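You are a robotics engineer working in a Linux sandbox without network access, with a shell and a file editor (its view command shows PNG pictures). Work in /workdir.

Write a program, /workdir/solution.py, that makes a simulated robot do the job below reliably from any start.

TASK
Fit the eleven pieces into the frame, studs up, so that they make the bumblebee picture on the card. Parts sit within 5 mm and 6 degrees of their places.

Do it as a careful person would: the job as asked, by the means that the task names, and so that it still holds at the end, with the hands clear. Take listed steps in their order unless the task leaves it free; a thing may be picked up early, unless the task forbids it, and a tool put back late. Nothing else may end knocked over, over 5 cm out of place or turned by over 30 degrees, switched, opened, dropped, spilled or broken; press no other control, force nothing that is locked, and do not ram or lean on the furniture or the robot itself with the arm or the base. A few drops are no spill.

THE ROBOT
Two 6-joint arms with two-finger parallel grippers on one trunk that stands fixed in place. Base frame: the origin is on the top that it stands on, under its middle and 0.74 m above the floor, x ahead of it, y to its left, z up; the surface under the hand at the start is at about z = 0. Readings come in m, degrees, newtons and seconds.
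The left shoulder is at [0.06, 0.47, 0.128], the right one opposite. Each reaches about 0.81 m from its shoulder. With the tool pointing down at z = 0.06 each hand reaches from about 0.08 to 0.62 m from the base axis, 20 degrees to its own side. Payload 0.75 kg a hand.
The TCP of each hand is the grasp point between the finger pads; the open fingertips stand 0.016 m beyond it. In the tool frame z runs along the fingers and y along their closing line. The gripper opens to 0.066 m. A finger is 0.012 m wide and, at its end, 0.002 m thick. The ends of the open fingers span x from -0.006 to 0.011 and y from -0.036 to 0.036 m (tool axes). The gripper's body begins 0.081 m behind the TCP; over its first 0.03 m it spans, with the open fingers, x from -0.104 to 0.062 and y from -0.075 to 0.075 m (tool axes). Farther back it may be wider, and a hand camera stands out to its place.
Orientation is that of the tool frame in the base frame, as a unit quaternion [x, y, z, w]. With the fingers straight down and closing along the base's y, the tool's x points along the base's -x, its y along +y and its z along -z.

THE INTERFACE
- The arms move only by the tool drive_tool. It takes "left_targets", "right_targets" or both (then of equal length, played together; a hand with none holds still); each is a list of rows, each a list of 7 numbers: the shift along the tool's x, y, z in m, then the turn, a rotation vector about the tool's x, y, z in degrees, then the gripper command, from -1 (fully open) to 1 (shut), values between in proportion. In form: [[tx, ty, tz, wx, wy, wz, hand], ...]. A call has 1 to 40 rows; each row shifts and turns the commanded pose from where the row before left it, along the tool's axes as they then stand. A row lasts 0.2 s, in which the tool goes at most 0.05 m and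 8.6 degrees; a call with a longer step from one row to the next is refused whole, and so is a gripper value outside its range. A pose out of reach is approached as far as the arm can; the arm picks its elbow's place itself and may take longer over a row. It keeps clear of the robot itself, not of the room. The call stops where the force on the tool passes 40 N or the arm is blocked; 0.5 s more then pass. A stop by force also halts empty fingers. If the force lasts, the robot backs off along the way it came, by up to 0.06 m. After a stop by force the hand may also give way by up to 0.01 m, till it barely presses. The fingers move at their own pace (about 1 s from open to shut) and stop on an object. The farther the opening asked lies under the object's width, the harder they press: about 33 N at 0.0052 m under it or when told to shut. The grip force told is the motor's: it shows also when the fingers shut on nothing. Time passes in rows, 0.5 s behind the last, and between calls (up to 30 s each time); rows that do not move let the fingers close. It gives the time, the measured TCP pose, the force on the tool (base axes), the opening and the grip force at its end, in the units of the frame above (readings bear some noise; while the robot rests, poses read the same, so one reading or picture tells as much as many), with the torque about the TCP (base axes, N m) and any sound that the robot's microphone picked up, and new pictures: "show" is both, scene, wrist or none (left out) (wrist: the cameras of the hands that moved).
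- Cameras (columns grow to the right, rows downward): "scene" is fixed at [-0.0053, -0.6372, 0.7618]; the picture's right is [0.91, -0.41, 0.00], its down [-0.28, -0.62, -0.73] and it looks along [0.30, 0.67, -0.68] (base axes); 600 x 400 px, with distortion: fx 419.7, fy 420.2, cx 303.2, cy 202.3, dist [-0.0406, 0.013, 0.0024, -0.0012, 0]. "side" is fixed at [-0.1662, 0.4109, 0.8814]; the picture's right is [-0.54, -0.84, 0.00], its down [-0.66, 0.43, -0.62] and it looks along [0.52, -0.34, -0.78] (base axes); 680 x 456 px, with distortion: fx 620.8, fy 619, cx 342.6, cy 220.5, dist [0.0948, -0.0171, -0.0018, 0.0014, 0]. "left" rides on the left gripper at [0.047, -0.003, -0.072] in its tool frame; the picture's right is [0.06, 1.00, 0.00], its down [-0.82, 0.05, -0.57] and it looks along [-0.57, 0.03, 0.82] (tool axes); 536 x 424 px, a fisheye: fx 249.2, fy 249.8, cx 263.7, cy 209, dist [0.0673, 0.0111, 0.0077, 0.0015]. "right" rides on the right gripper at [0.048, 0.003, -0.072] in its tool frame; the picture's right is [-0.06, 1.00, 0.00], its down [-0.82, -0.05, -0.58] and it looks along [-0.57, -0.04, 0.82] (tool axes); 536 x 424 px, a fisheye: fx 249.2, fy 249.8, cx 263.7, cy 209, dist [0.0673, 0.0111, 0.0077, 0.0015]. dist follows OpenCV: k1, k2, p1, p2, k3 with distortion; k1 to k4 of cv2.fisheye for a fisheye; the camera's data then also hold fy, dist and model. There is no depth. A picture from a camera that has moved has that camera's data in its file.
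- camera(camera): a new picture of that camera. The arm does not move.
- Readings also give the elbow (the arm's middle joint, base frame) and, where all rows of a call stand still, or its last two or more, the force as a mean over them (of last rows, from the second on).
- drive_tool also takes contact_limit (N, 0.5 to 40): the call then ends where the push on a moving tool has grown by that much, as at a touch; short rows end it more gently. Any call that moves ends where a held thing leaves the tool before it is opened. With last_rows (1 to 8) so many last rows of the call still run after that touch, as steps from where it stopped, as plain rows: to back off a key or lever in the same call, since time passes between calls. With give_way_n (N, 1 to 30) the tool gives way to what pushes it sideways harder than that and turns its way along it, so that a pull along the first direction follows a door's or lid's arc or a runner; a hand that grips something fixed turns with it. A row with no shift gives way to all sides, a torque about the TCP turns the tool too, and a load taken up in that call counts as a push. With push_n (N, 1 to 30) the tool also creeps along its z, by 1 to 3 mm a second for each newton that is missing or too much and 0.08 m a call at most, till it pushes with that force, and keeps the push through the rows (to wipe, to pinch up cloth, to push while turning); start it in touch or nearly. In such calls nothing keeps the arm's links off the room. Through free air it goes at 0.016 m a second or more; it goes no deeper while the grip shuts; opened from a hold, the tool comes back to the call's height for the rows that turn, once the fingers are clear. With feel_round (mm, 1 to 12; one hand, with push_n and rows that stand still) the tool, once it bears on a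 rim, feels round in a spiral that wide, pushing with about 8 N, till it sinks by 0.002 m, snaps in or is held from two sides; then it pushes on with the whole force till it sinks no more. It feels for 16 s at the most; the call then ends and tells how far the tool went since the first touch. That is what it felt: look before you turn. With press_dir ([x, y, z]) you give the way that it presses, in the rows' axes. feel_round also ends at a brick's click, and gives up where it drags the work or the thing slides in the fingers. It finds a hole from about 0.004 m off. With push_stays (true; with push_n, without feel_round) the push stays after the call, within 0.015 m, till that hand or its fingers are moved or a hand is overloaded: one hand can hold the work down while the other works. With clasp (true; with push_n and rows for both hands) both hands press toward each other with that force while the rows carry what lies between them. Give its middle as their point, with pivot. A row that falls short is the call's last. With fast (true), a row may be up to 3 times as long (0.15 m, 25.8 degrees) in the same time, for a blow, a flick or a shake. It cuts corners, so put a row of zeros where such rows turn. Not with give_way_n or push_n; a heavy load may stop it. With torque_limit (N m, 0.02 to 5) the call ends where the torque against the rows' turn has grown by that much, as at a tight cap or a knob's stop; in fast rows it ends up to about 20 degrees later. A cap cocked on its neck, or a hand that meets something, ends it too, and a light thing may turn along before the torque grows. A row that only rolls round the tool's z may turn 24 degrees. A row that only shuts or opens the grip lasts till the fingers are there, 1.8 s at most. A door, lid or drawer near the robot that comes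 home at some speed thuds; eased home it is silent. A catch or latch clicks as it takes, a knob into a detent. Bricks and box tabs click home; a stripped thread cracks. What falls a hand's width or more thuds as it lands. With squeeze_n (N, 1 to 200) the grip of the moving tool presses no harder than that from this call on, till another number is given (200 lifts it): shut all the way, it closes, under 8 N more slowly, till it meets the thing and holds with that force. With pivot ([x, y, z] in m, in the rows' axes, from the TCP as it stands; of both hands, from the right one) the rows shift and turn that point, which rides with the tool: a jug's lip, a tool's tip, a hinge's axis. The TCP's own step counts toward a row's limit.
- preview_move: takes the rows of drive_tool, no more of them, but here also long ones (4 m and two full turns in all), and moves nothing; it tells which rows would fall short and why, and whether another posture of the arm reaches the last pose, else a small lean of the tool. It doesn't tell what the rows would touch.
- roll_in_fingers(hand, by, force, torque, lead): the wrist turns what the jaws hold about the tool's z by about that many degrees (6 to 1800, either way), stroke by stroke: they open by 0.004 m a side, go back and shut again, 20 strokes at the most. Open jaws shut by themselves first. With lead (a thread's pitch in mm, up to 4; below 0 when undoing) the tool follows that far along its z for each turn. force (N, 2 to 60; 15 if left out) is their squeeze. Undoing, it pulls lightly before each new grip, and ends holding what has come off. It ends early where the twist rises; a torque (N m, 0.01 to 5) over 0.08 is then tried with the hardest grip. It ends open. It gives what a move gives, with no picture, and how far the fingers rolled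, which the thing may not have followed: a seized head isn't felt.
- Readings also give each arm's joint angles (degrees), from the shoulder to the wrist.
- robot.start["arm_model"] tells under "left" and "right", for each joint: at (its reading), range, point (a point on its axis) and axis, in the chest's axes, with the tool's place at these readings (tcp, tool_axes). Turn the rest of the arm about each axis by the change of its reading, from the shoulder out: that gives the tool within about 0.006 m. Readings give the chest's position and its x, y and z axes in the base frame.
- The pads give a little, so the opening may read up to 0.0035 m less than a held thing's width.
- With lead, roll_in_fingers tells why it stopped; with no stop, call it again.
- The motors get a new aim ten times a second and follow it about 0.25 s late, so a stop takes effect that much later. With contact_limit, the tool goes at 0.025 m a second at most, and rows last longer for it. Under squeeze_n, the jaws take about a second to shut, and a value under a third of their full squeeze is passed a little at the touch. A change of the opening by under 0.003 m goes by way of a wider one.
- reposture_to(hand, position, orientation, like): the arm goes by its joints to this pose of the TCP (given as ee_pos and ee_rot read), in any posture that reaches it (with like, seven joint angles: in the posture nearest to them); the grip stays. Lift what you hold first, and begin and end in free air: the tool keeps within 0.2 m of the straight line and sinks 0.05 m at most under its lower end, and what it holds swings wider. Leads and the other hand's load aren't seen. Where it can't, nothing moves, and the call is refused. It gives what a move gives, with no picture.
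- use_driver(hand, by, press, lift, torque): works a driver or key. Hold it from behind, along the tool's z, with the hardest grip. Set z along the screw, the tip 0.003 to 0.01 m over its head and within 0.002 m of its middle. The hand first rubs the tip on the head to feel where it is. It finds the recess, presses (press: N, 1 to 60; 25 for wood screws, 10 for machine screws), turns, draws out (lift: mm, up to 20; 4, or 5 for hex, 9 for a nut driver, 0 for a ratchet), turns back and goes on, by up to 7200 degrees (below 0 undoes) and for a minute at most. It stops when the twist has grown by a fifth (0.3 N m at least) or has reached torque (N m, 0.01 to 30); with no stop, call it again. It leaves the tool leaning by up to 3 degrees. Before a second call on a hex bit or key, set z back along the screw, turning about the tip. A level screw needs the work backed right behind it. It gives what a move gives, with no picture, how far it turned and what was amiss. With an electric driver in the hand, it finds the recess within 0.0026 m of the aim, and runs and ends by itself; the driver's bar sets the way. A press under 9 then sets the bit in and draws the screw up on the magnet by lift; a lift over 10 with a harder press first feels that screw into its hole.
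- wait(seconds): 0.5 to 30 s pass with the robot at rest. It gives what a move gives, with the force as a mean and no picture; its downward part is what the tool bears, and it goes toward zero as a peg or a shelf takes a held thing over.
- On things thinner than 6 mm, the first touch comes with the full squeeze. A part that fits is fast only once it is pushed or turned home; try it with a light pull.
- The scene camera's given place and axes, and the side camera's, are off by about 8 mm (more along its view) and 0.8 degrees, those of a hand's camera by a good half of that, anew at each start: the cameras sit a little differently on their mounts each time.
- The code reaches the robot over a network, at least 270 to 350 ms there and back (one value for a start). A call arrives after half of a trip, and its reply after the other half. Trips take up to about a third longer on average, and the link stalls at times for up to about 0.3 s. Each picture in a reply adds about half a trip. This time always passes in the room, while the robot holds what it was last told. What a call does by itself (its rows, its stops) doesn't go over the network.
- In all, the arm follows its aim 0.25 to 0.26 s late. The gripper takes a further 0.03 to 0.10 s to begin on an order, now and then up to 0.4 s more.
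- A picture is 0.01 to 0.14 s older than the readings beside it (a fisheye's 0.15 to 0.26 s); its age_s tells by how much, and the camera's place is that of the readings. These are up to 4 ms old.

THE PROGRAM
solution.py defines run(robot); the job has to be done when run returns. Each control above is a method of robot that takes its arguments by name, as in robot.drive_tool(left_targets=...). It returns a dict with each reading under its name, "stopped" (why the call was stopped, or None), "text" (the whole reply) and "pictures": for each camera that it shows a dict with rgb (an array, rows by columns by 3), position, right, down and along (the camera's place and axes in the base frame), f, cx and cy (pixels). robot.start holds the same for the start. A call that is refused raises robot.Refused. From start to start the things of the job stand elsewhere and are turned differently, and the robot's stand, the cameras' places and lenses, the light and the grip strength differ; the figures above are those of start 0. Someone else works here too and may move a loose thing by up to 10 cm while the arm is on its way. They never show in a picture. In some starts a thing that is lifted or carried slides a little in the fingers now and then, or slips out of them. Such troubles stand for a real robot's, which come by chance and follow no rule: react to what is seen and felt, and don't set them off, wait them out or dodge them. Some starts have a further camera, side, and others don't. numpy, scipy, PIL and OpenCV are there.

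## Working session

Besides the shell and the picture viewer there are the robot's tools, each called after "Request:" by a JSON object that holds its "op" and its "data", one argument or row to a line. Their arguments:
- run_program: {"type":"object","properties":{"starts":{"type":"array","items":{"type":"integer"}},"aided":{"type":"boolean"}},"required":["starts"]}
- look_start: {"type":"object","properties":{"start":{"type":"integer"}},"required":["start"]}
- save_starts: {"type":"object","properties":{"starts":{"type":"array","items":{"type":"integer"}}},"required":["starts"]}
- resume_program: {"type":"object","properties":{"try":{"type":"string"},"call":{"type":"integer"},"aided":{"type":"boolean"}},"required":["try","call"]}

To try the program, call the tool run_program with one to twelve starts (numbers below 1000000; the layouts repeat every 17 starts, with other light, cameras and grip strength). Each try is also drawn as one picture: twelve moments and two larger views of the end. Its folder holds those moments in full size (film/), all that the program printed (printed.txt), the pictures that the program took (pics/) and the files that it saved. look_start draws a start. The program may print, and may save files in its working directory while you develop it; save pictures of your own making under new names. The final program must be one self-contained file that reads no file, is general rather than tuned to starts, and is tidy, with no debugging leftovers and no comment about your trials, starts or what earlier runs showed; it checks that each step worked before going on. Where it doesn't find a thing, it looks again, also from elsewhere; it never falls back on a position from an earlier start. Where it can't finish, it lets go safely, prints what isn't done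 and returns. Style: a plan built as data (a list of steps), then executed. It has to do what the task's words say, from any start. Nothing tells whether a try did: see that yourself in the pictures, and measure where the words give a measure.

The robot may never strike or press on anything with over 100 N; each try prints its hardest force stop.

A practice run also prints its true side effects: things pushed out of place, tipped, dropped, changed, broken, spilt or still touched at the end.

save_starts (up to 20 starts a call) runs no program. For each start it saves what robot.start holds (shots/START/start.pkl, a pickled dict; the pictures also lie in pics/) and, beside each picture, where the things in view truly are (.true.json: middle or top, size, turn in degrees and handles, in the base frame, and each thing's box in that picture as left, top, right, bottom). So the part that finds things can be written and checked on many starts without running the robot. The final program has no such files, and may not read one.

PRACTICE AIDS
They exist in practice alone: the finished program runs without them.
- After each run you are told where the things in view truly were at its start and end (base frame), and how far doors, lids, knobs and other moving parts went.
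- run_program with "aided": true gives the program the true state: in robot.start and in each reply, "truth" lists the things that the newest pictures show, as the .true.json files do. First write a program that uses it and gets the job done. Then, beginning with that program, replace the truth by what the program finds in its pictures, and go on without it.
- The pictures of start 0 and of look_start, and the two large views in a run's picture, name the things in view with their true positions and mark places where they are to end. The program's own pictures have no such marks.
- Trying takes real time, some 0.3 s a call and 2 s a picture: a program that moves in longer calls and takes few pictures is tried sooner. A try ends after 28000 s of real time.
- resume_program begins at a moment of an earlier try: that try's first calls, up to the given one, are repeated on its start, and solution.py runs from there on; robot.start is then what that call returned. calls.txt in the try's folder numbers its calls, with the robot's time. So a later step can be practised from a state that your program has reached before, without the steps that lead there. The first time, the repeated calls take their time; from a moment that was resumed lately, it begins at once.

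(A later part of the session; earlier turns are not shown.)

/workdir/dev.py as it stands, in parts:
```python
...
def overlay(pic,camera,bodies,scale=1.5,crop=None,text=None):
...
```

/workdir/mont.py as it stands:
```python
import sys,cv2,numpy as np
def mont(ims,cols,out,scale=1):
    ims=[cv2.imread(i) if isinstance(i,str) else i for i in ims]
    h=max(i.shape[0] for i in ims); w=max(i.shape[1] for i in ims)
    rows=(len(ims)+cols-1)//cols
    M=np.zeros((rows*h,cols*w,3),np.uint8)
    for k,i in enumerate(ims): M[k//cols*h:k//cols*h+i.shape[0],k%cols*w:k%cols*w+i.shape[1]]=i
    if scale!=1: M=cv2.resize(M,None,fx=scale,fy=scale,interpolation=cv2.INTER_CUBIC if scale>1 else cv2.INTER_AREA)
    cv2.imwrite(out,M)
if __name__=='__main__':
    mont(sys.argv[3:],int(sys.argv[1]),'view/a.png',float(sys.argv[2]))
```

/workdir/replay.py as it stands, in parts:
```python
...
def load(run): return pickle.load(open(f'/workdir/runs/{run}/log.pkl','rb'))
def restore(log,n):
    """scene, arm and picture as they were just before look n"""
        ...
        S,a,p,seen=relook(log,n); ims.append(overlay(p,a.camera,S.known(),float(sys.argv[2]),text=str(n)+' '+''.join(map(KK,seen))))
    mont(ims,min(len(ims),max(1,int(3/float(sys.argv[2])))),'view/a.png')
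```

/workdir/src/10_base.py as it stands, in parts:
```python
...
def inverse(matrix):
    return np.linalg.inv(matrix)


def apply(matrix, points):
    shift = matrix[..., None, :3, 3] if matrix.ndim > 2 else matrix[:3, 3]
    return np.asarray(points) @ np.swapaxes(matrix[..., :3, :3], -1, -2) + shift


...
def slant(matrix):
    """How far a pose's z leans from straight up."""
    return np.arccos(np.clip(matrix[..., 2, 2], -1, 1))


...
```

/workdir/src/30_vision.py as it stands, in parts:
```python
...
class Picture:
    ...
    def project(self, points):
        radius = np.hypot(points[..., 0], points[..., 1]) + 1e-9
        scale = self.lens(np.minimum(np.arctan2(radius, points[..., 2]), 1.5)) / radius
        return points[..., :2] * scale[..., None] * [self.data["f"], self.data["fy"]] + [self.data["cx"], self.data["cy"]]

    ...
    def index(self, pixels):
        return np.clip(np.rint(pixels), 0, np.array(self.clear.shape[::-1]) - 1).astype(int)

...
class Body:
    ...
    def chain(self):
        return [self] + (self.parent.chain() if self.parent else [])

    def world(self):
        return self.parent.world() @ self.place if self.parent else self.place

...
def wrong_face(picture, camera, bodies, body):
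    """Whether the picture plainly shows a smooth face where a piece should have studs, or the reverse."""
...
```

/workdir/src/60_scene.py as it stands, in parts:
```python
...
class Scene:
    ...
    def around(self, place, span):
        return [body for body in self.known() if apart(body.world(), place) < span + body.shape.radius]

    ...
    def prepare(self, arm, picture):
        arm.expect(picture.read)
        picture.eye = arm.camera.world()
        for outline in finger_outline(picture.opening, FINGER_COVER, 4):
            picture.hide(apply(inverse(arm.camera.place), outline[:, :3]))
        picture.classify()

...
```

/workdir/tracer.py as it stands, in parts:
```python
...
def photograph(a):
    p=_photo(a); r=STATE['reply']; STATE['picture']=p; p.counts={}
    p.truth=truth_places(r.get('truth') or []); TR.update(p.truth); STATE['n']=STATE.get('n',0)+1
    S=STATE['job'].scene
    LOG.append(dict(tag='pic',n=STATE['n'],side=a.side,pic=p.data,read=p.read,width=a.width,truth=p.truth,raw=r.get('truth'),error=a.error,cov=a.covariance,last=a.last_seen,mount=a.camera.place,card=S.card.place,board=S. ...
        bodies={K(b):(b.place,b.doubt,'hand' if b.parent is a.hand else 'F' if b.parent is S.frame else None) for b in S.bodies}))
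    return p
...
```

Request:
{"op": "run_program", "data": {
  "starts": [212,213,214,215,216,217,218,219,220,221,222,223],
  "aided": true
}}

```text
start 212: the program ran to its end; ended at 791 s after 412 calls; force stops 0; side effects: none; picture: runs/022_start212/film.png
truly, at the start (base frame, m): mosaic frame middle [0.304, 0.01, 0.018], turned 167.0 degrees; hooked mosaic piece middle [0.383, 0.295, 0.018], turned -114.0 degrees; chunky mosaic piece middle [0.047, -0.141, 0.009], turned 40.0 degrees; square mosaic piece middle [0.108, -0.045, 0.009], turned -6.0 degrees; large corner mosaic piece middle [0.489, -0.416, 0.009], turned 118.0 degrees; long stepped mosaic piece middle [0.1, -0.328, 0.009], turned -136.0 degrees; pronged mosaic piece middle [0.18, 0.242, 0.018], turned -80.0 degrees; straight mosaic piece middle [0.243, -0.156, 0.018], turned 11.0 degrees; short stepped mosaic piece middle [0.299, -0.297, 0.018], turned -94.0 degrees; small corner mosaic piece middle [0.4, 0.19, 0.018], turned 0.0 degrees; branched mosaic piece middle [0.28, 0.342, 0.018], turned -67.0 degrees; notched mosaic piece middle [0.073, 0.281, 0.009], turned 5.0 degrees; grey project board middle [0.295, 0.005, 0.007], turned -90.0 degrees; picture card middle [0.58, 0.005, 0.133], turned -90.0 degrees
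truly, at the end (base frame, m): mosaic frame middle [0.304, 0.01, 0.018], turned 167.0 degrees; hooked mosaic piece middle [0.365, -0.039, 0.026], turned 167.0 degrees; chunky mosaic piece middle [0.342, -0.034, 0.026], turned 167.0 degrees; square mosaic piece middle [0.293, -0.036, 0.026], turned 167.0 degrees; large corner mosaic piece middle [0.238, -0.01, 0.026], turned 167.0 degrees; long stepped mosaic piece middle [0.276, -0.007, 0.026], turned 167.0 degrees; pronged mosaic piece middle [0.237, 0.039, 0.026], turned 167.0 degrees; straight mosaic piece middle [0.352, 0.013, 0.026], turned 167.0 degrees; short stepped mosaic piece middle [0.297, 0.037, 0.026], turned 167.0 degrees; small corner mosaic piece middle [0.383, 0.042, 0.026], turned 167.0 degrees; branched mosaic piece middle [0.337, 0.052, 0.026], turned 167.0 degrees; notched mosaic piece middle [0.256, 0.071, 0.026], turned 167.0 degrees; red t-shirt middle [0.265, 0.699, 0.024], its own corners (two of the hem, then the upper outer ends) [[0.295, 0.706, 0.001], [0.273, 0.718, 0.001], [0.216, 0.675, 0.001], [0.281, 0.779, 0.007]], the middle of its top edge [0.266, 0.638, 0.01], 23% lying open; teal t-shirt middle [0.022, 0.708, 0.028], its own corners (two of the hem, then the upper outer ends) [[-0.013, 0.746, 0.002], [0.047, 0.733, 0.002], [0.064, 0.773, 0.011], [-0.044, 0.686, 0.001]], the middle of its top edge [0.048, 0.652, 0.015], 20% lying open
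Trouble: staged drop.
Trouble: staged drop.
Trouble: the right arm did not get there: stopped in row 2 (right hand): the held thing left the tool; the commanded pose is now the measured one.
Trouble: staged drop.
All eleven pieces lie in their places.
t=791 pics 117

start 213: the program ran to its end; ended at 868 s after 432 calls; force stops 0; side effects: none; picture: runs/022_start213/film.png
truly, at the start (base frame, m): mosaic frame middle [0.315, 0.005, 0.018], turned -90.0 degrees; hooked mosaic piece middle [0.317, 0.325, 0.018], turned 15.0 degrees; chunky mosaic piece middle [0.271, -0.161, 0.018], turned 92.0 degrees; square mosaic piece middle [0.174, 0.208, 0.018], turned -126.0 degrees; large corner mosaic piece middle [0.395, -0.32, 0.018], turned -90.0 degrees; long stepped mosaic piece middle [0.029, -0.157, 0.009], turned 64.0 degrees; pronged mosaic piece middle [0.326, 0.188, 0.018], turned 143.0 degrees; straight mosaic piece middle [0.382, -0.205, 0.018], turned 64.0 degrees; short stepped mosaic piece middle [0.277, -0.275, 0.018], turned -91.0 degrees; small corner mosaic piece middle [0.42, 0.27, 0.018], turned -167.0 degrees; branched mosaic piece middle [0.173, 0.066, 0.018], turned -78.0 degrees; notched mosaic piece middle [0.204, 0.296, 0.018], turned 174.0 degrees; grey project board middle [0.295, 0.005, 0.007], turned -90.0 degrees; picture card middle [0.572, 0.012, 0.133], turned -89.0 degrees
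truly, at the end (base frame, m): mosaic frame middle [0.315, 0.005, 0.018], turned -90.0 degrees; hooked mosaic piece middle [0.351, 0.075, 0.026], turned -90.0 degrees; chunky mosaic piece middle [0.35, 0.052, 0.026], turned -90.0 degrees; square mosaic piece middle [0.362, 0.005, 0.026], turned -90.0 degrees; large corner mosaic piece middle [0.351, -0.055, 0.026], turned -89.0 degrees; long stepped mosaic piece middle [0.338, -0.019, 0.026], turned -90.0 degrees; pronged mosaic piece middle [0.302, -0.067, 0.026], turned -90.0 degrees; straight mosaic piece middle [0.302, 0.052, 0.026], turned -89.0 degrees; short stepped mosaic piece middle [0.291, -0.007, 0.026], turned -90.0 degrees; small corner mosaic piece middle [0.267, 0.075, 0.026], turned -89.0 degrees; branched mosaic piece middle [0.267, 0.028, 0.026], turned -90.0 degrees; notched mosaic piece middle [0.267, -0.056, 0.026], turned -90.0 degrees; red t-shirt middle [0.265, 0.699, 0.024], its own corners (two of the hem, then the upper outer ends) [[0.295, 0.706, 0.001], [0.273, 0.718, 0.001], [0.216, 0.676, 0.001], [0.281, 0.779, 0.007]], the middle of its top edge [0.266, 0.638, 0.01], 23% lying open; teal t-shirt middle [0.022, 0.708, 0.028], its own corners (two of the hem, then the upper outer ends) [[-0.013, 0.746, 0.002], [0.047, 0.733, 0.002], [0.063, 0.773, 0.011], [-0.044, 0.686, 0.001]], the middle of its top edge [0.048, 0.652, 0.015], 20% lying open
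Trouble: staged drop.
Trouble: staged drop.
Trouble: staged drop.
All eleven pieces lie in their places.
t=868 pics 117

start 214: the program ran to its end; ended at 1067 s after 495 calls; force stops 0; side effects: none; picture: runs/022_start214/film.png
truly, at the start (base frame, m): mosaic frame middle [0.307, 0.061, 0.018], turned -96.0 degrees; hooked mosaic piece middle [0.45, 0.38, 0.018], turned 0.0 degrees; chunky mosaic piece middle [0.074, -0.25, 0.009], turned 149.0 degrees; square mosaic piece middle [0.235, 0.289, 0.018], turned -85.0 degrees; large corner mosaic piece middle [0.655, -0.242, 0.009], turned 106.0 degrees; long stepped mosaic piece middle [0.24, -0.265, 0.018], turned -90.0 degrees; pronged mosaic piece middle [0.345, 0.245, 0.018], turned -180.0 degrees; straight mosaic piece middle [0.463, 0.042, 0.018], turned -63.0 degrees; short stepped mosaic piece middle [0.338, -0.235, 0.018], turned 138.0 degrees; small corner mosaic piece middle [0.461, 0.267, 0.018], turned -23.0 degrees; branched mosaic piece middle [0.555, 0.389, 0.009], turned 74.0 degrees; notched mosaic piece middle [0.363, 0.378, 0.018], turned 133.0 degrees; grey project board middle [0.345, 0.055, 0.007], turned -90.0 degrees; red t-shirt middle [0.315, 0.749, 0.024], its own corners (two of the hem, then the upper outer ends) [[0.345, 0.756, 0.001], [0.323, 0.768, 0.001], [0.266, 0.726, 0.001], [0.331, 0.829, 0.007]], the middle of its top edge [0.316, 0.688, 0.01], 23% lying open; picture card middle [0.63, 0.055, 0.133], turned -90.0 degrees; teal t-shirt middle [0.072, 0.758, 0.028], its own corners (two of the hem, then the upper outer ends) [[0.037, 0.797, 0.002], [0.097, 0.783, 0.002], [0.113, 0.823, 0.011], [0.006, 0.736, 0.001]], the middle of its top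 edge [0.098, 0.702, 0.015], 20% lying open
truly, at the end (base frame, m): mosaic frame middle [0.307, 0.061, 0.018], turned -96.0 degrees; hooked mosaic piece middle [0.348, 0.128, 0.026], turned -96.0 degrees; chunky mosaic piece middle [0.346, 0.104, 0.026], turned -96.0 degrees; square mosaic piece middle [0.353, 0.055, 0.026], turned -96.0 degrees; large corner mosaic piece middle [0.335, -0.002, 0.026], turned -96.0 degrees; long stepped mosaic piece middle [0.327, 0.034, 0.026], turned -96.0 degrees; pronged mosaic piece middle [0.286, -0.009, 0.026], turned -96.0 degrees; straight mosaic piece middle [0.299, 0.109, 0.026], turned -96.0 degrees; short stepped mosaic piece middle [0.281, 0.051, 0.026], turned -96.0 degrees; small corner mosaic piece middle [0.266, 0.136, 0.026], turned -96.0 degrees; branched mosaic piece middle [0.261, 0.089, 0.026], turned -96.0 degrees; notched mosaic piece middle [0.252, 0.006, 0.026], turned -96.0 degrees; red t-shirt middle [0.315, 0.749, 0.024], its own corners (two of the hem, then the upper outer ends) [[0.345, 0.756, 0.001], [0.323, 0.768, 0.001], [0.266, 0.726, 0.001], [0.331, 0.829, 0.007]], the middle of its top edge [0.316, 0.688, 0.01], 23% lying open; teal t-shirt middle [0.072, 0.758, 0.028], its own corners (two of the hem, then the upper outer ends) [[0.037, 0.797, 0.002], [0.097, 0.783, 0.002], [0.113, 0.823, 0.011], [0.006, 0.736, 0.001]], the middle of its top edge [0.098, 0.702, 0.015], 20% lying open
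Trouble: the notched piece does not show.
Trouble: staged drop.
Trouble: staged drop.
Trouble: the left arm did not get there: stopped in row 1 (left hand): the held thing left the tool; the commanded pose is now the measured one.
Trouble: the branched piece does not show.
Trouble: staged drop.
Trouble: the right hand is empty.
Trouble: the right hand is empty.
All eleven pieces lie in their places.
t=1067 pics 136

start 215: the program ran to its end; ended at 853 s after 418 calls; force stops 0; side effects: none; picture: runs/022_start215/film.png
truly, at the start (base frame, m): mosaic frame middle [0.303, -0.009, 0.018], turned -93.0 degrees; hooked mosaic piece middle [0.425, 0.299, 0.018], turned 43.0 degrees; chunky mosaic piece middle [0.444, -0.058, 0.018], turned 158.0 degrees; square mosaic piece middle [0.122, 0.027, 0.009], turned 15.0 degrees; large corner mosaic piece middle [0.388, -0.286, 0.018], turned -28.0 degrees; long stepped mosaic piece middle [0.251, -0.245, 0.018], turned -173.0 degrees; pronged mosaic piece middle [0.317, 0.218, 0.018], turned -78.0 degrees; straight mosaic piece middle [0.568, -0.302, 0.009], turned 90.0 degrees; short stepped mosaic piece middle [0.118, -0.17, 0.009], turned -5.0 degrees; small corner mosaic piece middle [0.414, 0.208, 0.018], turned -148.0 degrees; branched mosaic piece middle [0.544, 0.334, 0.009], turned -110.0 degrees; notched mosaic piece middle [0.264, 0.339, 0.018], turned 135.0 degrees; grey project board middle [0.345, 0.005, 0.007], turned -90.0 degrees; picture card middle [0.63, 0.005, 0.133], turned -90.0 degrees
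truly, at the end (base frame, m): mosaic frame middle [0.303, -0.009, 0.018], turned -93.0 degrees; hooked mosaic piece middle [0.341, 0.059, 0.026], turned -93.0 degrees; chunky mosaic piece middle [0.34, 0.036, 0.026], turned -93.0 degrees; square mosaic piece middle [0.352, -0.012, 0.026], turned -93.0 degrees; large corner mosaic piece middle [0.335, -0.071, 0.026], turned -93.0 degrees; long stepped mosaic piece middle [0.325, -0.034, 0.026], turned -93.0 degrees; pronged mosaic piece middle [0.287, -0.08, 0.026], turned -92.0 degrees; straight mosaic piece middle [0.293, 0.038, 0.026], turned -92.0 degrees; short stepped mosaic piece middle [0.279, -0.02, 0.026], turned -93.0 degrees; small corner mosaic piece middle [0.259, 0.064, 0.026], turned -92.0 degrees; branched mosaic piece middle [0.257, 0.016, 0.026], turned -92.0 degrees; notched mosaic piece middle [0.252, -0.067, 0.026], turned -93.0 degrees; red t-shirt middle [0.315, 0.699, 0.024], its own corners (two of the hem, then the upper outer ends) [[0.345, 0.706, 0.001], [0.323, 0.718, 0.001], [0.266, 0.676, 0.001], [0.331, 0.779, 0.007]], the middle of its top edge [0.316, 0.638, 0.01], 23% lying open; teal t-shirt middle [0.072, 0.708, 0.028], its own corners (two of the hem, then the upper outer ends) [[0.037, 0.747, 0.002], [0.097, 0.733, 0.002], [0.113, 0.773, 0.011], [0.006, 0.686, 0.001]], the middle of its top edge [0.098, 0.652, 0.015], 20% lying open
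Trouble: staged drop.
Trouble: staged drop.
Trouble: the right arm did not get there: stopped in row 8 (right hand): the held thing left the tool; the commanded pose is now the measured one.
Trouble: the square piece does not show.
Trouble: the square piece does not show.
Trouble: the square piece does not show.
Trouble: staged drop.
All eleven pieces lie in their places.
t=852 pics 115

start 216: the program ran to its end; ended at 813 s after 400 calls; force stops 0; side effects: none; picture: runs/022_start216/film.png
truly, at the start (base frame, m): mosaic frame middle [0.338, 0.038, 0.018], turned 7.0 degrees; hooked mosaic piece middle [0.431, 0.314, 0.018], turned 174.0 degrees; chunky mosaic piece middle [0.114, -0.158, 0.009], turned 54.0 degrees; square mosaic piece middle [0.248, 0.208, 0.018], turned -113.0 degrees; large corner mosaic piece middle [0.417, -0.288, 0.018], turned -77.0 degrees; long stepped mosaic piece middle [0.257, -0.199, 0.018], turned 101.0 degrees; pronged mosaic piece middle [0.361, 0.217, 0.018], turned 20.0 degrees; straight mosaic piece middle [0.319, -0.318, 0.018], turned -45.0 degrees; short stepped mosaic piece middle [0.33, -0.206, 0.018], turned -87.0 degrees; small corner mosaic piece middle [0.533, 0.362, 0.009], turned -78.0 degrees; branched mosaic piece middle [0.329, 0.347, 0.018], turned 89.0 degrees; notched mosaic piece middle [0.094, 0.323, 0.009], turned 91.0 degrees
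truly, at the end (base frame, m): mosaic frame middle [0.338, 0.038, 0.018], turned 7.0 degrees; hooked mosaic piece middle [0.264, 0.063, 0.026], turned 7.0 degrees; chunky mosaic piece middle [0.287, 0.066, 0.026], turned 7.0 degrees; square mosaic piece middle [0.332, 0.084, 0.026], turned 7.0 degrees; large corner mosaic piece middle [0.393, 0.081, 0.026], turned 7.0 degrees; long stepped mosaic piece middle [0.359, 0.064, 0.026], turned 7.0 degrees; pronged mosaic piece middle [0.411, 0.034, 0.026], turned 8.0 degrees; straight mosaic piece middle [0.294, 0.019, 0.026], turned 7.0 degrees; short stepped mosaic piece middle [0.354, 0.015, 0.026], turned 7.0 degrees; small corner mosaic piece middle [0.274, -0.019, 0.026], turned 7.0 degrees; branched mosaic piece middle [0.322, -0.013, 0.026], turned 7.0 degrees; notched mosaic piece middle [0.404, -0.002, 0.026], turned 7.0 degrees; red t-shirt middle [0.315, 0.699, 0.024], its own corners (two of the hem, then the upper outer ends) [[0.345, 0.706, 0.001], [0.323, 0.718, 0.001], [0.266, 0.675, 0.001], [0.331, 0.779, 0.007]], the middle of its top edge [0.316, 0.638, 0.01], 23% lying open; teal t-shirt middle [0.072, 0.708, 0.028], its own corners (two of the hem, then the upper outer ends) [[0.037, 0.746, 0.002], [0.097, 0.733, 0.002], [0.114, 0.773, 0.011], [0.006, 0.686, 0.001]], the middle of its top edge [0.098, 0.652, 0.015], 20% lying open
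Trouble: staged drop.
Trouble: staged drop.
Trouble: staged drop.
All eleven pieces lie in their places.
t=813 pics 111

start 217: the program ran to its end; ended at 796 s after 407 calls; force stops 0; side effects: none; picture: runs/022_start217/film.png
truly, at the start (base frame, m): mosaic frame middle [0.328, -0.006, 0.018], turned 82.0 degrees; hooked mosaic piece middle [0.414, 0.18, 0.018], turned 6.0 degrees; chunky mosaic piece middle [0.09, -0.158, 0.009], turned 34.0 degrees; square mosaic piece middle [0.107, 0.22, 0.009], turned 147.0 degrees; large corner mosaic piece middle [0.461, -0.484, 0.009], turned 94.0 degrees; long stepped mosaic piece middle [0.43, -0.303, 0.018], turned 134.0 degrees; pronged mosaic piece middle [0.266, 0.187, 0.018], turned -60.0 degrees; straight mosaic piece middle [0.249, -0.205, 0.018], turned -152.0 degrees; short stepped mosaic piece middle [0.312, -0.336, 0.018], turned 140.0 degrees; small corner mosaic piece middle [0.52, 0.428, 0.009], turned -80.0 degrees; branched mosaic piece middle [0.36, 0.285, 0.018], turned -5.0 degrees; notched mosaic piece middle [0.232, 0.3, 0.018], turned -61.0 degrees; red t-shirt middle [0.315, 0.699, 0.024], its own corners (two of the hem, then the upper outer ends) [[0.345, 0.706, 0.001], [0.323, 0.718, 0.001], [0.266, 0.675, 0.001], [0.331, 0.779, 0.007]], the middle of its top edge [0.316, 0.638, 0.01], 23% lying open
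truly, at the end (base frame, m): mosaic frame middle [0.328, -0.006, 0.018], turned 82.0 degrees; hooked mosaic piece middle [0.284, -0.072, 0.026], turned 82.0 degrees; chunky mosaic piece middle [0.287, -0.048, 0.026], turned 82.0 degrees; square mosaic piece middle [0.281, 0.001, 0.026], turned 82.0 degrees; large corner mosaic piece middle [0.3, 0.058, 0.026], turned 82.0 degrees; long stepped mosaic piece middle [0.308, 0.021, 0.026], turned 83.0 degrees; pronged mosaic piece middle [0.349, 0.064, 0.026], turned 83.0 degrees; straight mosaic piece middle [0.334, -0.055, 0.026], turned 83.0 degrees; short stepped mosaic piece middle [0.353, 0.003, 0.026], turned 82.0 degrees; small corner mosaic piece middle [0.367, -0.082, 0.026], turned 83.0 degrees; branched mosaic piece middle [0.372, -0.035, 0.026], turned 83.0 degrees; notched mosaic piece middle [0.384, 0.048, 0.026], turned 82.0 degrees; red t-shirt middle [0.315, 0.699, 0.024], its own corners (two of the hem, then the upper outer ends) [[0.345, 0.706, 0.001], [0.323, 0.718, 0.001], [0.266, 0.675, 0.001], [0.331, 0.779, 0.007]], the middle of its top edge [0.316, 0.638, 0.01], 23% lying open; teal t-shirt middle [0.072, 0.708, 0.028], its own corners (two of the hem, then the upper outer ends) [[0.037, 0.746, 0.002], [0.097, 0.733, 0.002], [0.114, 0.773, 0.011], [0.006, 0.686, 0.001]], the middle of its top edge [0.098, 0.652, 0.015], 20% lying open
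Trouble: staged drop.
Trouble: the short stepped piece is not where it was seen before.
Trouble: staged drop.
Trouble: staged drop.
All eleven pieces lie in their places.
t=796 pics 112

start 218: the program ran to its end; ended at 843 s after 417 calls; force stops 0; side effects: none; picture: runs/022_start218/film.png
truly, at the start (base frame, m): mosaic frame middle [0.404, 0.034, 0.018], turned -88.0 degrees; hooked mosaic piece middle [0.506, 0.461, 0.009], turned 123.0 degrees; chunky mosaic piece middle [0.126, -0.186, 0.009], turned -153.0 degrees; square mosaic piece middle [0.454, 0.35, 0.018], turned 62.0 degrees; large corner mosaic piece middle [0.386, -0.311, 0.018], turned -124.0 degrees; long stepped mosaic piece middle [0.599, -0.34, 0.009], turned -133.0 degrees; pronged mosaic piece middle [0.351, 0.332, 0.018], turned -11.0 degrees; straight mosaic piece middle [0.452, -0.129, 0.018], turned -151.0 degrees; short stepped mosaic piece middle [0.241, -0.325, 0.018], turned 8.0 degrees; small corner mosaic piece middle [0.248, 0.082, 0.018], turned 179.0 degrees; branched mosaic piece middle [0.241, 0.25, 0.018], turned -171.0 degrees; notched mosaic piece middle [0.24, 0.33, 0.018], turned 90.0 degrees; grey project board middle [0.345, 0.005, 0.007], turned -90.0 degrees; picture card middle [0.627, 0.014, 0.133], turned -89.0 degrees; red t-shirt middle [0.315, 0.699, 0.024], its own corners (two of the hem, then the upper outer ends) [[0.345, 0.706, 0.001], [0.323, 0.718, 0.001], [0.266, 0.675, 0.001], [0.331, 0.779, 0.007]], the middle of its top edge [0.316, 0.638, 0.01], 23% lying open
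truly, at the end (base frame, m): mosaic frame middle [0.404, 0.034, 0.018], turned -88.0 degrees; hooked mosaic piece middle [0.437, 0.107, 0.026], turned -89.0 degrees; chunky mosaic piece middle [0.438, 0.082, 0.026], turned -88.0 degrees; square mosaic piece middle [0.452, 0.035, 0.026], turned -88.0 degrees; large corner mosaic piece middle [0.441, -0.025, 0.026], turned -88.0 degrees; long stepped mosaic piece middle [0.428, 0.01, 0.026], turned -88.0 degrees; pronged mosaic piece middle [0.394, -0.038, 0.026], turned -88.0 degrees; straight mosaic piece middle [0.39, 0.081, 0.026], turned -88.0 degrees; short stepped mosaic piece middle [0.38, 0.021, 0.026], turned -88.0 degrees; small corner mosaic piece middle [0.354, 0.103, 0.026], turned -88.0 degrees; branched mosaic piece middle [0.355, 0.055, 0.026], turned -88.0 degrees; notched mosaic piece middle [0.358, -0.028, 0.026], turned -88.0 degrees; red t-shirt middle [0.315, 0.699, 0.024], its own corners (two of the hem, then the upper outer ends) [[0.345, 0.706, 0.001], [0.323, 0.718, 0.001], [0.266, 0.675, 0.001], [0.331, 0.779, 0.007]], the middle of its top edge [0.316, 0.638, 0.01], 23% lying open; teal t-shirt middle [0.072, 0.708, 0.028], its own corners (two of the hem, then the upper outer ends) [[0.037, 0.746, 0.002], [0.097, 0.733, 0.002], [0.114, 0.773, 0.011], [0.006, 0.686, 0.001]], the middle of its top edge [0.098, 0.652, 0.015], 20% lying open
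Trouble: staged drop.
Trouble: staged drop.
Trouble: staged drop.
Trouble: the hooked piece does not show.
All eleven pieces lie in their places.
t=842 pics 114

start 219: the program ran to its end; ended at 1213 s after 567 calls; force stops 0; side effects: none; picture: runs/022_start219/film.png
truly, at the start (base frame, m): mosaic frame middle [0.375, 0.021, 0.018], turned 94.0 degrees; hooked mosaic piece middle [0.436, 0.263, 0.018], turned 3.0 degrees; chunky mosaic piece middle [0.149, 0.058, 0.009], turned -1.0 degrees; square mosaic piece middle [0.219, 0.054, 0.018], turned -179.0 degrees; large corner mosaic piece middle [0.583, -0.348, 0.009], turned 160.0 degrees; long stepped mosaic piece middle [0.25, -0.338, 0.018], turned 112.0 degrees; pronged mosaic piece middle [0.345, 0.195, 0.018], turned -180.0 degrees; straight mosaic piece middle [0.441, -0.238, 0.018], turned 164.0 degrees; short stepped mosaic piece middle [0.354, -0.227, 0.018], turned -89.0 degrees; small corner mosaic piece middle [0.525, 0.284, 0.009], turned -140.0 degrees; branched mosaic piece middle [0.306, 0.34, 0.018], turned -55.0 degrees; notched mosaic piece middle [0.244, 0.208, 0.018], turned 4.0 degrees; grey project board middle [0.345, 0.005, 0.007], turned -90.0 degrees; picture card middle [0.63, 0.005, 0.133], turned -90.0 degrees
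truly, at the end (base frame, m): mosaic frame middle [0.375, 0.021, 0.018], turned 94.0 degrees; hooked mosaic piece middle [0.346, -0.053, 0.026], turned 94.0 degrees; chunky mosaic piece middle [0.344, -0.03, 0.026], turned 94.0 degrees; square mosaic piece middle [0.327, 0.017, 0.026], turned 94.0 degrees; large corner mosaic piece middle [0.336, 0.077, 0.026], turned 94.0 degrees; long stepped mosaic piece middle [0.35, 0.043, 0.026], turned 94.0 degrees; pronged mosaic piece middle [0.383, 0.093, 0.026], turned 95.0 degrees; straight mosaic piece middle [0.381, -0.134, 0.021], turned 31.0 degrees; short stepped mosaic piece middle [0.398, 0.035, 0.026], turned 94.0 degrees; small corner mosaic piece middle [0.426, -0.046, 0.026], turned 94.0 degrees; branched mosaic piece middle [0.424, 0.001, 0.026], turned 94.0 degrees; notched mosaic piece middle [0.419, 0.085, 0.026], turned 94.0 degrees; red t-shirt middle [0.315, 0.699, 0.024], its own corners (two of the hem, then the upper outer ends) [[0.345, 0.706, 0.001], [0.323, 0.718, 0.001], [0.266, 0.676, 0.001], [0.331, 0.779, 0.007]], the middle of its top edge [0.316, 0.638, 0.01], 23% lying open; teal t-shirt middle [0.072, 0.708, 0.028], its own corners (two of the hem, then the upper outer ends) [[0.037, 0.747, 0.002], [0.097, 0.733, 0.002], [0.113, 0.773, 0.011], [0.006, 0.686, 0.001]], the middle of its top edge [0.098, 0.652, 0.015], 20% lying open
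Trouble: staged drop.
Trouble: the straight piece does not show.
Trouble: the straight piece does not show.
Trouble: the straight piece is not where it was seen before.
Trouble: the straight piece is not where it was seen before.
Trouble: the straight piece is not where it was seen before.
Trouble: the straight piece does not show.
Trouble: the straight piece does not show.
Trouble: the straight piece does not show.
Trouble: the straight piece does not show.
Trouble: the straight piece is not where it was seen before.
Trouble: the frame does not show.
Trouble: staged drop.
Trouble: staged drop.
Trouble: the straight piece does not show.
Trouble: the straight piece does not show.
Trouble: the straight piece does not show.
Trouble: the straight piece does not show.
Not done: not seen in place: straight piece.
t=1213 pics 166

start 220: the program ran to its end; ended at 1015 s after 503 calls; force stops 0; side effects: none; picture: runs/022_start220/film.png
truly, at the start (base frame, m): mosaic frame middle [0.37, -0.034, 0.018], turned 6.0 degrees; hooked mosaic piece middle [0.462, 0.276, 0.018], turned 93.0 degrees; chunky mosaic piece middle [0.344, -0.308, 0.018], turned -72.0 degrees; square mosaic piece middle [0.223, 0.309, 0.018], turned -102.0 degrees; large corner mosaic piece middle [0.267, -0.204, 0.018], turned 85.0 degrees; long stepped mosaic piece middle [0.119, -0.145, 0.009], turned 79.0 degrees; pronged mosaic piece middle [0.083, 0.183, 0.009], turned -18.0 degrees; straight mosaic piece middle [0.422, -0.21, 0.018], turned 33.0 degrees; short stepped mosaic piece middle [0.666, -0.244, 0.009], turned 0.0 degrees; small corner mosaic piece middle [0.419, 0.194, 0.018], turned -3.0 degrees; branched mosaic piece middle [0.323, 0.342, 0.018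], turned 5.0 degrees; notched mosaic piece middle [0.133, 0.318, 0.009], turned 178.0 degrees; grey project board middle [0.345, 0.005, 0.007], turned -90.0 degrees; picture card middle [0.622, 0.019, 0.133], turned -90.0 degrees; red t-shirt middle [0.315, 0.699, 0.024], its own corners (two of the hem, then the upper outer ends) [[0.345, 0.706, 0.001], [0.323, 0.718, 0.001], [0.266, 0.675, 0.001], [0.331, 0.779, 0.007]], the middle of its top edge [0.316, 0.638, 0.01], 23% lying open
truly, at the end (base frame, m): mosaic frame middle [0.37, -0.034, 0.018], turned 6.0 degrees; hooked mosaic piece middle [0.296, -0.007, 0.026], turned 6.0 degrees; chunky mosaic piece middle [0.319, -0.004, 0.026], turned 6.0 degrees; square mosaic piece middle [0.365, 0.012, 0.026], turned 6.0 degrees; large corner mosaic piece middle [0.425, 0.007, 0.026], turned 6.0 degrees; long stepped mosaic piece middle [0.391, -0.009, 0.026], turned 6.0 degrees; pronged mosaic piece middle [0.442, -0.04, 0.026], turned 6.0 degrees; straight mosaic piece middle [0.325, -0.052, 0.026], turned 6.0 degrees; short stepped mosaic piece middle [0.385, -0.057, 0.026], turned 6.0 degrees; small corner mosaic piece middle [0.305, -0.089, 0.026], turned 6.0 degrees; branched mosaic piece middle [0.352, -0.084, 0.026], turned 6.0 degrees; notched mosaic piece middle [0.435, -0.076, 0.026], turned 6.0 degrees; red t-shirt middle [0.315, 0.699, 0.024], its own corners (two of the hem, then the upper outer ends) [[0.345, 0.706, 0.001], [0.323, 0.718, 0.001], [0.266, 0.675, 0.001], [0.331, 0.779, 0.007]], the middle of its top edge [0.316, 0.638, 0.01], 23% lying open; teal t-shirt middle [0.072, 0.708, 0.028], its own corners (two of the hem, then the upper outer ends) [[0.037, 0.746, 0.002], [0.097, 0.733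, 0.002], [0.114, 0.773, 0.011], [0.006, 0.686, 0.001]], the middle of its top edge [0.098, 0.652, 0.015], 20% lying open
Trouble: the left arm did not get there: stopped in row 11 (left hand): the held thing left the tool; the commanded pose is now the measured one.
Trouble: staged drop.
Trouble: the pronged piece does not show.
Trouble: the pronged piece does not show.
Trouble: staged drop.
Trouble: the small corner piece has turned in the fingers.
Trouble: staged drop.
All eleven pieces lie in their places.
t=1015 pics 137

start 221: the program ran to its end; ended at 905 s after 432 calls; force stops 0; side effects: none; picture: runs/022_start221/film.png
truly, at the start (base frame, m): mosaic frame middle [0.365, 0.005, 0.018], turned -90.0 degrees; hooked mosaic piece middle [0.226, 0.236, 0.018], turned 14.0 degrees; chunky mosaic piece middle [0.357, -0.158, 0.018], turned -91.0 degrees; square mosaic piece middle [0.221, 0.091, 0.018], turned -86.0 degrees; large corner mosaic piece middle [0.445, -0.32, 0.018], turned -90.0 degrees; long stepped mosaic piece middle [0.298, -0.328, 0.018], turned 23.0 degrees; pronged mosaic piece middle [0.311, 0.236, 0.018], turned -25.0 degrees; straight mosaic piece middle [0.241, -0.184, 0.018], turned 115.0 degrees; short stepped mosaic piece middle [0.154, -0.125, 0.009], turned 27.0 degrees; small corner mosaic piece middle [0.429, 0.357, 0.018], turned -172.0 degrees; branched mosaic piece middle [0.435, 0.193, 0.018], turned 11.0 degrees; notched mosaic piece middle [0.326, 0.347, 0.018], turned 66.0 degrees; grey project board middle [0.345, 0.005, 0.007], turned -90.0 degrees; picture card middle [0.623, 0.024, 0.133], turned -89.0 degrees
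truly, at the end (base frame, m): mosaic frame middle [0.365, 0.005, 0.018], turned -90.0 degrees; hooked mosaic piece middle [0.4, 0.076, 0.026], turned -90.0 degrees; chunky mosaic piece middle [0.4, 0.053, 0.026], turned -90.0 degrees; square mosaic piece middle [0.412, 0.005, 0.026], turned -90.0 degrees; large corner mosaic piece middle [0.401, -0.056, 0.026], turned -90.0 degrees; long stepped mosaic piece middle [0.388, -0.019, 0.026], turned -90.0 degrees; pronged mosaic piece middle [0.353, -0.067, 0.026], turned -89.0 degrees; straight mosaic piece middle [0.352, 0.052, 0.026], turned -90.0 degrees; short stepped mosaic piece middle [0.341, -0.008, 0.026], turned -90.0 degrees; small corner mosaic piece middle [0.317, 0.075, 0.026], turned -90.0 degrees; branched mosaic piece middle [0.317, 0.027, 0.026], turned -90.0 degrees; notched mosaic piece middle [0.318, -0.056, 0.026], turned -90.0 degrees; red t-shirt middle [0.315, 0.699, 0.024], its own corners (two of the hem, then the upper outer ends) [[0.345, 0.706, 0.001], [0.323, 0.718, 0.001], [0.266, 0.675, 0.001], [0.331, 0.779, 0.007]], the middle of its top edge [0.316, 0.638, 0.01], 23% lying open; teal t-shirt middle [0.072, 0.708, 0.028], its own corners (two of the hem, then the upper outer ends) [[0.037, 0.746, 0.002], [0.097, 0.733, 0.002], [0.114, 0.773, 0.011], [0.006, 0.686, 0.001]], the middle of its top edge [0.098, 0.652, 0.015], 20% lying open
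Trouble: staged drop.
Trouble: staged drop.
Trouble: the right arm did not get there: stopped in row 1 (right hand): the held thing left the tool; the commanded pose is now the measured one.
Trouble: the straight piece does not show.
Trouble: staged drop.
All eleven pieces lie in their places.
t=905 pics 119

start 222: the program ran to its end; ended at 1049 s after 514 calls; force stops 0; side effects: none; picture: runs/022_start222/film.png
truly, at the start (base frame, m): mosaic frame middle [0.317, -0.002, 0.018], turned -90.0 degrees; hooked mosaic piece middle [0.404, 0.448, 0.009], turned 86.0 degrees; chunky mosaic piece middle [0.204, -0.181, 0.018], turned 49.0 degrees; square mosaic piece middle [0.358, 0.182, 0.018], turned 123.0 degrees; large corner mosaic piece middle [0.428, -0.337, 0.018], turned 146.0 degrees; long stepped mosaic piece middle [0.225, -0.304, 0.018], turned 75.0 degrees; pronged mosaic piece middle [0.272, 0.184, 0.018], turned -105.0 degrees; straight mosaic piece middle [0.369, -0.208, 0.018], turned -92.0 degrees; short stepped mosaic piece middle [0.297, -0.174, 0.018], turned 76.0 degrees; small corner mosaic piece middle [0.254, 0.448, 0.009], turned -179.0 degrees; branched mosaic piece middle [0.312, 0.305, 0.018], turned 2.0 degrees; notched mosaic piece middle [0.169, 0.347, 0.018], turned 87.0 degrees; red t-shirt middle [0.265, 0.699, 0.024], its own corners (two of the hem, then the upper outer ends) [[0.295, 0.706, 0.001], [0.273, 0.718, 0.001], [0.216, 0.675, 0.001], [0.281, 0.779, 0.007]], the middle of its top edge [0.266, 0.638, 0.01], 23% lying open
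truly, at the end (base frame, m): mosaic frame middle [0.317, -0.001, 0.018], turned -90.0 degrees; hooked mosaic piece middle [0.352, 0.069, 0.026], turned -91.0 degrees; chunky mosaic piece middle [0.352, 0.046, 0.026], turned -90.0 degrees; square mosaic piece middle [0.365, -0.002, 0.026], turned -90.0 degrees; large corner mosaic piece middle [0.352, -0.061, 0.026], turned -90.0 degrees; long stepped mosaic piece middle [0.34, -0.026, 0.026], turned -90.0 degrees; pronged mosaic piece middle [0.304, -0.074, 0.026], turned -90.0 degrees; straight mosaic piece middle [0.304, 0.045, 0.026], turned -90.0 degrees; short stepped mosaic piece middle [0.293, -0.014, 0.026], turned -90.0 degrees; small corner mosaic piece middle [0.268, 0.068, 0.026], turned -90.0 degrees; branched mosaic piece middle [0.269, 0.021, 0.026], turned -90.0 degrees; notched mosaic piece middle [0.269, -0.062, 0.026], turned -90.0 degrees; red t-shirt middle [0.265, 0.699, 0.024], its own corners (two of the hem, then the upper outer ends) [[0.295, 0.706, 0.001], [0.273, 0.718, 0.001], [0.216, 0.675, 0.001], [0.281, 0.779, 0.007]], the middle of its top edge [0.266, 0.638, 0.01], 23% lying open; teal t-shirt middle [0.022, 0.708, 0.028], its own corners (two of the hem, then the upper outer ends) [[-0.013, 0.746, 0.002], [0.047, 0.733, 0.002], [0.064, 0.773, 0.011], [-0.044, 0.686, 0.001]], the middle of its top edge [0.048, 0.652, 0.015], 20% lying open
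Trouble: staged drop.
Trouble: the frame does not show.
Trouble: the straight piece does not show.
Trouble: the straight piece does not show.
Trouble: staged drop.
Trouble: staged drop.
All eleven pieces lie in their places.
t=1049 pics 139

start 223: the program ran to its end; ended at 776 s after 399 calls; force stops 0; side effects: none; picture: runs/022_start223/film.png
truly, at the start (base frame, m): mosaic frame middle [0.33, 0.017, 0.018], turned 85.0 degrees; hooked mosaic piece middle [0.507, 0.389, 0.009], turned -168.0 degrees; chunky mosaic piece middle [-0.001, -0.223, 0.009], turned -89.0 degrees; square mosaic piece middle [0.075, 0.077, 0.009], turned -128.0 degrees; large corner mosaic piece middle [0.325, -0.289, 0.018], turned 87.0 degrees; long stepped mosaic piece middle [0.213, -0.197, 0.018], turned 107.0 degrees; pronged mosaic piece middle [0.246, 0.198, 0.018], turned 98.0 degrees; straight mosaic piece middle [0.426, -0.264, 0.018], turned 87.0 degrees; short stepped mosaic piece middle [0.336, -0.193, 0.018], turned -38.0 degrees; small corner mosaic piece middle [0.376, 0.181, 0.018], turned 175.0 degrees; branched mosaic piece middle [0.487, 0.281, 0.009], turned 96.0 degrees; notched mosaic piece middle [0.092, 0.289, 0.009], turned -55.0 degrees; grey project board middle [0.295, 0.005, 0.007], turned -90.0 degrees; picture card middle [0.58, 0.005, 0.133], turned -90.0 degrees
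truly, at the end (base frame, m): mosaic frame middle [0.33, 0.017, 0.018], turned 85.0 degrees; hooked mosaic piece middle [0.29, -0.051, 0.026], turned 85.0 degrees; chunky mosaic piece middle [0.291, -0.027, 0.026], turned 85.0 degrees; square mosaic piece middle [0.283, 0.021, 0.026], turned 85.0 degrees; large corner mosaic piece middle [0.299, 0.079, 0.026], turned 85.0 degrees; long stepped mosaic piece middle [0.308, 0.043, 0.026], turned 85.0 degrees; pronged mosaic piece middle [0.348, 0.087, 0.026], turned 86.0 degrees; straight mosaic piece middle [0.339, -0.031, 0.026], turned 86.0 degrees; short stepped mosaic piece middle [0.355, 0.028, 0.026], turned 86.0 degrees; small corner mosaic piece middle [0.372, -0.057, 0.026], turned 86.0 degrees; branched mosaic piece middle [0.376, -0.01, 0.026], turned 86.0 degrees; notched mosaic piece middle [0.383, 0.074, 0.026], turned 85.0 degrees; red t-shirt middle [0.265, 0.699, 0.024], its own corners (two of the hem, then the upper outer ends) [[0.295, 0.706, 0.001], [0.273, 0.718, 0.001], [0.216, 0.675, 0.001], [0.281, 0.779, 0.007]], the middle of its top edge [0.266, 0.638, 0.01], 23% lying open; teal t-shirt middle [0.022, 0.708, 0.028], its own corners (two of the hem, then the upper outer ends) [[-0.013, 0.746, 0.002], [0.047, 0.733, 0.002], [0.064, 0.773, 0.011], [-0.044, 0.686, 0.001]], the middle of its top edge [0.048, 0.652, 0.015], 20% lying open
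Trouble: staged drop.
Trouble: staged drop.
Trouble: staged drop.
All eleven pieces lie in their places.
t=776 pics 109
```

```bash
cd /workdir; grep -E "MISSING T|FALLEN T|RIGHT T|PLAN T|TUMBLE" runs/022_start219/trace.txt | sed -E 's/hand moved \[[^]]*\]//; s/ +/ /g; s/ [A-SU-Z]!?[0-9]+\/[0-9]+//g; s/\| rest.*//' | cut -c1-150 | head -34
```

```text
 321.4 PLAN T right w23 at [0. 0.] tilt -20 lean 0 cost 0.0 open 41 card 38 from [ 441. -238. 7. 164. 0.] home
 368.4 look#54 r T49/59 off [-26.2 9.9 15.4 -91.3 8.8 2.4] true [-24.7 19.1 -1. -4. ] FALLEN T at [374. -53. 33.] slant 92 true [373. -52. 35.] tilt 9
 368.4 RIGHT T right w18 open 36 at [-12. -5. 9.] hand slant 7 lean 2 z 40 from [382. -53. 33. 89. 92.] 
 377.7 look#55 r T52/79 off [-26.1 9.9 15.9 -91. 8.7 1.6] true [-24.7 19.1 -1. -4. ] FALLEN T at [374. -53. 34.] slant 91 true [373. -52. 35.] tilt 90
 382.4 look#56 r T53/82 off [-26. 10.2 16. -90.8 8.4 1.7] true [-24.7 19.1 -1. -4. ] FALLEN T at [374. -53. 34.] slant 91 true [373. -52. 35.] tilt 90
 413.2 look#59 r MISSING T true [ 381. -134. 21.] tilt 90 glimpse [ 386. -141. 30.] 3.9s
 422.1 look#60 r MISSING T true [ 381. -134. 21.] tilt 90 glimpse [ 380. -137. 26.] 4.9s
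 428.8 look#61 r MISSING T true [ 381. -134. 21.] tilt 90 glimpse [ 384. -137. 26.] 4.8s
 439.2 look#62 r T130/135 FALLEN T at [ 380. -134. 21.] slant 86 true [ 381. -134. 21.] tilt 90 5.1s
 439.2 RIGHT T right w18 open 36 at [-12. -5. 9.] hand slant 5 lean 4 z 26 from [ 384. -141. 20. 31. 86.] 
 445.9 look#63 r MISSING T true [ 381. -134. 21.] tilt 90 glimpse [ 382. -134. 19.] 5.7s
 449.7 look#64 r MISSING T true [ 381. -134. 21.] tilt 90 glimpse [ 382. -135. 22.] 4.4s
 456.7 look#65 r T78/100 FALLEN T at [ 380. -135. 19.] slant 90 true [ 381. -134. 21.] tilt 90 5.4s
 456.7 RIGHT T right w18 open 36 at [12. -5. 9.] hand slant 1 lean 0 z 24 from [ 384. -142. 19. 30. 90.] 
 462.4 look#66 r MISSING T true [ 381. -134. 21.] tilt 90 glimpse [ 384. -139. 26.] 4.2s
 470.8 look#67 r T28/34 FALLEN T at [ 380. -134. 20.] slant 91 true [ 381. -134. 21.] tilt 90 3.2s
 470.8 RIGHT T right w18 open 36 at [12. -5. 9.] hand slant 1 lean -1 z 25 from [ 384. -140. 20. 30. 91.] 
 473.2 look#68 r T63/90 FALLEN T at [ 381. -134. 20.] slant 74 true [ 381. -134. 21.] tilt 90 4.0s
 476.9 look#69 r MISSING T true [ 381. -134. 21.] tilt 90 glimpse [ 381. -137. 23.] 5.0s
 483.8 look#70 r T96/126 FALLEN T at [ 380. -134. 19.] slant 96 true [ 381. -134. 21.] tilt 90 4.9s
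 483.8 RIGHT T right w18 open 36 at [-12. -5. 9.] hand slant 6 lean 6 z 24 from [ 384. -141. 20. 31. 96.] 
 490.3 look#71 r T76/84 FALLEN T at [ 380. -135. 20.] slant 80 true [ 381. -134. 21.] tilt 90 4.1s
 498.4 look#72 r T48/61 FALLEN T at [ 382. -137. 20.] slant 79 true [ 381. -134. 21.] tilt 90 4.6s
 498.4 RIGHT T right w18 open 36 at [-36. -5. 9.] hand slant 11 lean 11 z 25 from [ 386. -144. 18. 31. 79.] 
 502.7 look#73 r T56/73 FALLEN T at [ 380. -135. 21.] slant 92 true [ 381. -134. 21.] tilt 90 4.1s
 506.4 look#74 r T29/39 FALLEN T at [ 380. -134. 21.] slant 92 true [ 381. -134. 21.] tilt 90 3.8s
 506.4 RIGHT T right w18 open 36 at [-36. -5. 9.] hand slant 2 lean 2 z 26 from [ 384. -141. 21. 30. 92.] 
 514.6 look#75 r MISSING T true [ 381. -134. 21.] tilt 90 glimpse [ 389. -136. 42.] 3.9s
 522.7 look#76 r T30/34 FALLEN T at [ 380. -134. 20.] slant 92 true [ 381. -134. 21.] tilt 90 2.1s
 522.7 RIGHT T right w18 open 36 at [36. -5. 9.] hand slant 2 lean 2 z 25 from [ 384. -141. 21. 30. 92.] 
 529.4 look#77 r MISSING T true [ 381. -134. 21.] tilt 90 glimpse [ 383. -138. 23.] 4.2s
 537.5 look#78 r T30/35 FALLEN T at [ 380. -134. 20.] slant 92 true [ 381. -134. 21.] tilt 90 2.7s
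 537.5 RIGHT T right w18 open 36 at [36. -5. 9.] hand slant 2 lean -2 z 25 from [ 384. -141. 20. 30. 92.] 
 540.1 look#79 r T55/88 FALLEN T at [ 381. -136. 20.] slant 92 true [ 381. -134. 21.] tilt 90 2.2s
```

```bash
cd /workdir && cat > t35.py <<'E'
from replay import *
log=load('022_start219'); ims=[]
for n in (59,60,63,64,66,69,75,77):
    S,a,e=restore(log,n); T=S.pieces['T']
    if n<62: 
        S2,_,_=restore(log,63); T.place,T.doubt,T.parent=S2.pieces['T'].place,HELD,None
    p=a.photograph(); S.prepare(a,p)
    bodies=[b for b in S.around(a.hand.place,110+a.hand.place[2,3])]
    c=fit(p,a.camera,bodies,{l:l.place for b in [a.hand,*bodies] for l in b.chain()},WIDE)
    im=overlay(p,a.camera,[T],3,text='')
    px=p.project(apply(inverse(a.camera.world())@T.world(),T.shape.middle[None]))[0]*3
    x,y=np.clip(px.astype(int)-[190,220],0,[536*3-380,424*3-440]); im=im[y:y+440,x:x+380].copy()
    cv2.putText(im,'%d %s slant %.0f wf %s'%(n,c[bodies.index(T)],slant(T.world())/DEG,wrong_face(p,a.camera,bodies,T)),(2,20),0,.5,(0,255,255),1); ims.append(im)
mont(ims,4,'view/a.png')
E
OMP_NUM_THREADS=1 python t35.py; grep -n "def overlay" -A22 dev.py
```

```text
5:def overlay(pic,camera,bodies,scale=1.5,crop=None,text=None):
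6-    I=cv2.resize(pic.data['rgb'][...,::-1],None,fx=scale,fy=scale,interpolation=cv2.INTER_CUBIC).copy()
7-    e=find_edges(pic,camera,bodies,0) if bodies else None
8-    if e is not None:
9-        M=[inverse(camera.world())@b.world() for b in bodies]
10-        P=np.array([apply(M[o],l) for o,l in zip(e['owner'],e['local'])]); u=pic.project(P)
11-        d=np.abs(((e['pixels']-u)*e['normals']).sum(1))
12-        for p,w,dd in zip(u,e['weights'],d): cv2.circle(I,tuple(np.rint(((p+.5)*scale-.5)*8).astype(int)),8,(0,255,0) if w>0 and dd<1 else (255,0,255),-1,cv2.LINE_AA,3)
13-    if crop: I=I[int(crop[1]*scale):int(crop[3]*scale),int(crop[0]*scale):int(crop[2]*scale)].copy()
14-    if text: cv2.putText(I,text,(5,I.shape[0]-8),0,.55,(0,255,255),1,cv2.LINE_AA)
15-    return I
16-LET={v:k for k,v in NAMES.items()}
17-SHAPES={k:PieceShape(k) for k in NAMES}; SHAPES['F']=FrameShape(); SHAPES['board']=BoardShape(); SHAPES['card']=CardShape()
18-def truth_places(truth):
19-    out={}
20-    for t in truth:
21-        n=t['name'].replace(' mosaic piece','')
22-        k=LET.get(n) or {'mosaic frame':'F','grey project board':'board','picture card':'card'}.get(n)
23-        if k:
24-            c=np.array(t['centre'])*1e3
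25-            out[k]=flat(c[0],c[1],t['foot_top_z'][0]*1e3 if k not in('board','card') else 0,t['yaw']*DEG)
26-            if k=='card': out[k]=out[k]@pose((0,-98,0))
27-    return out
```

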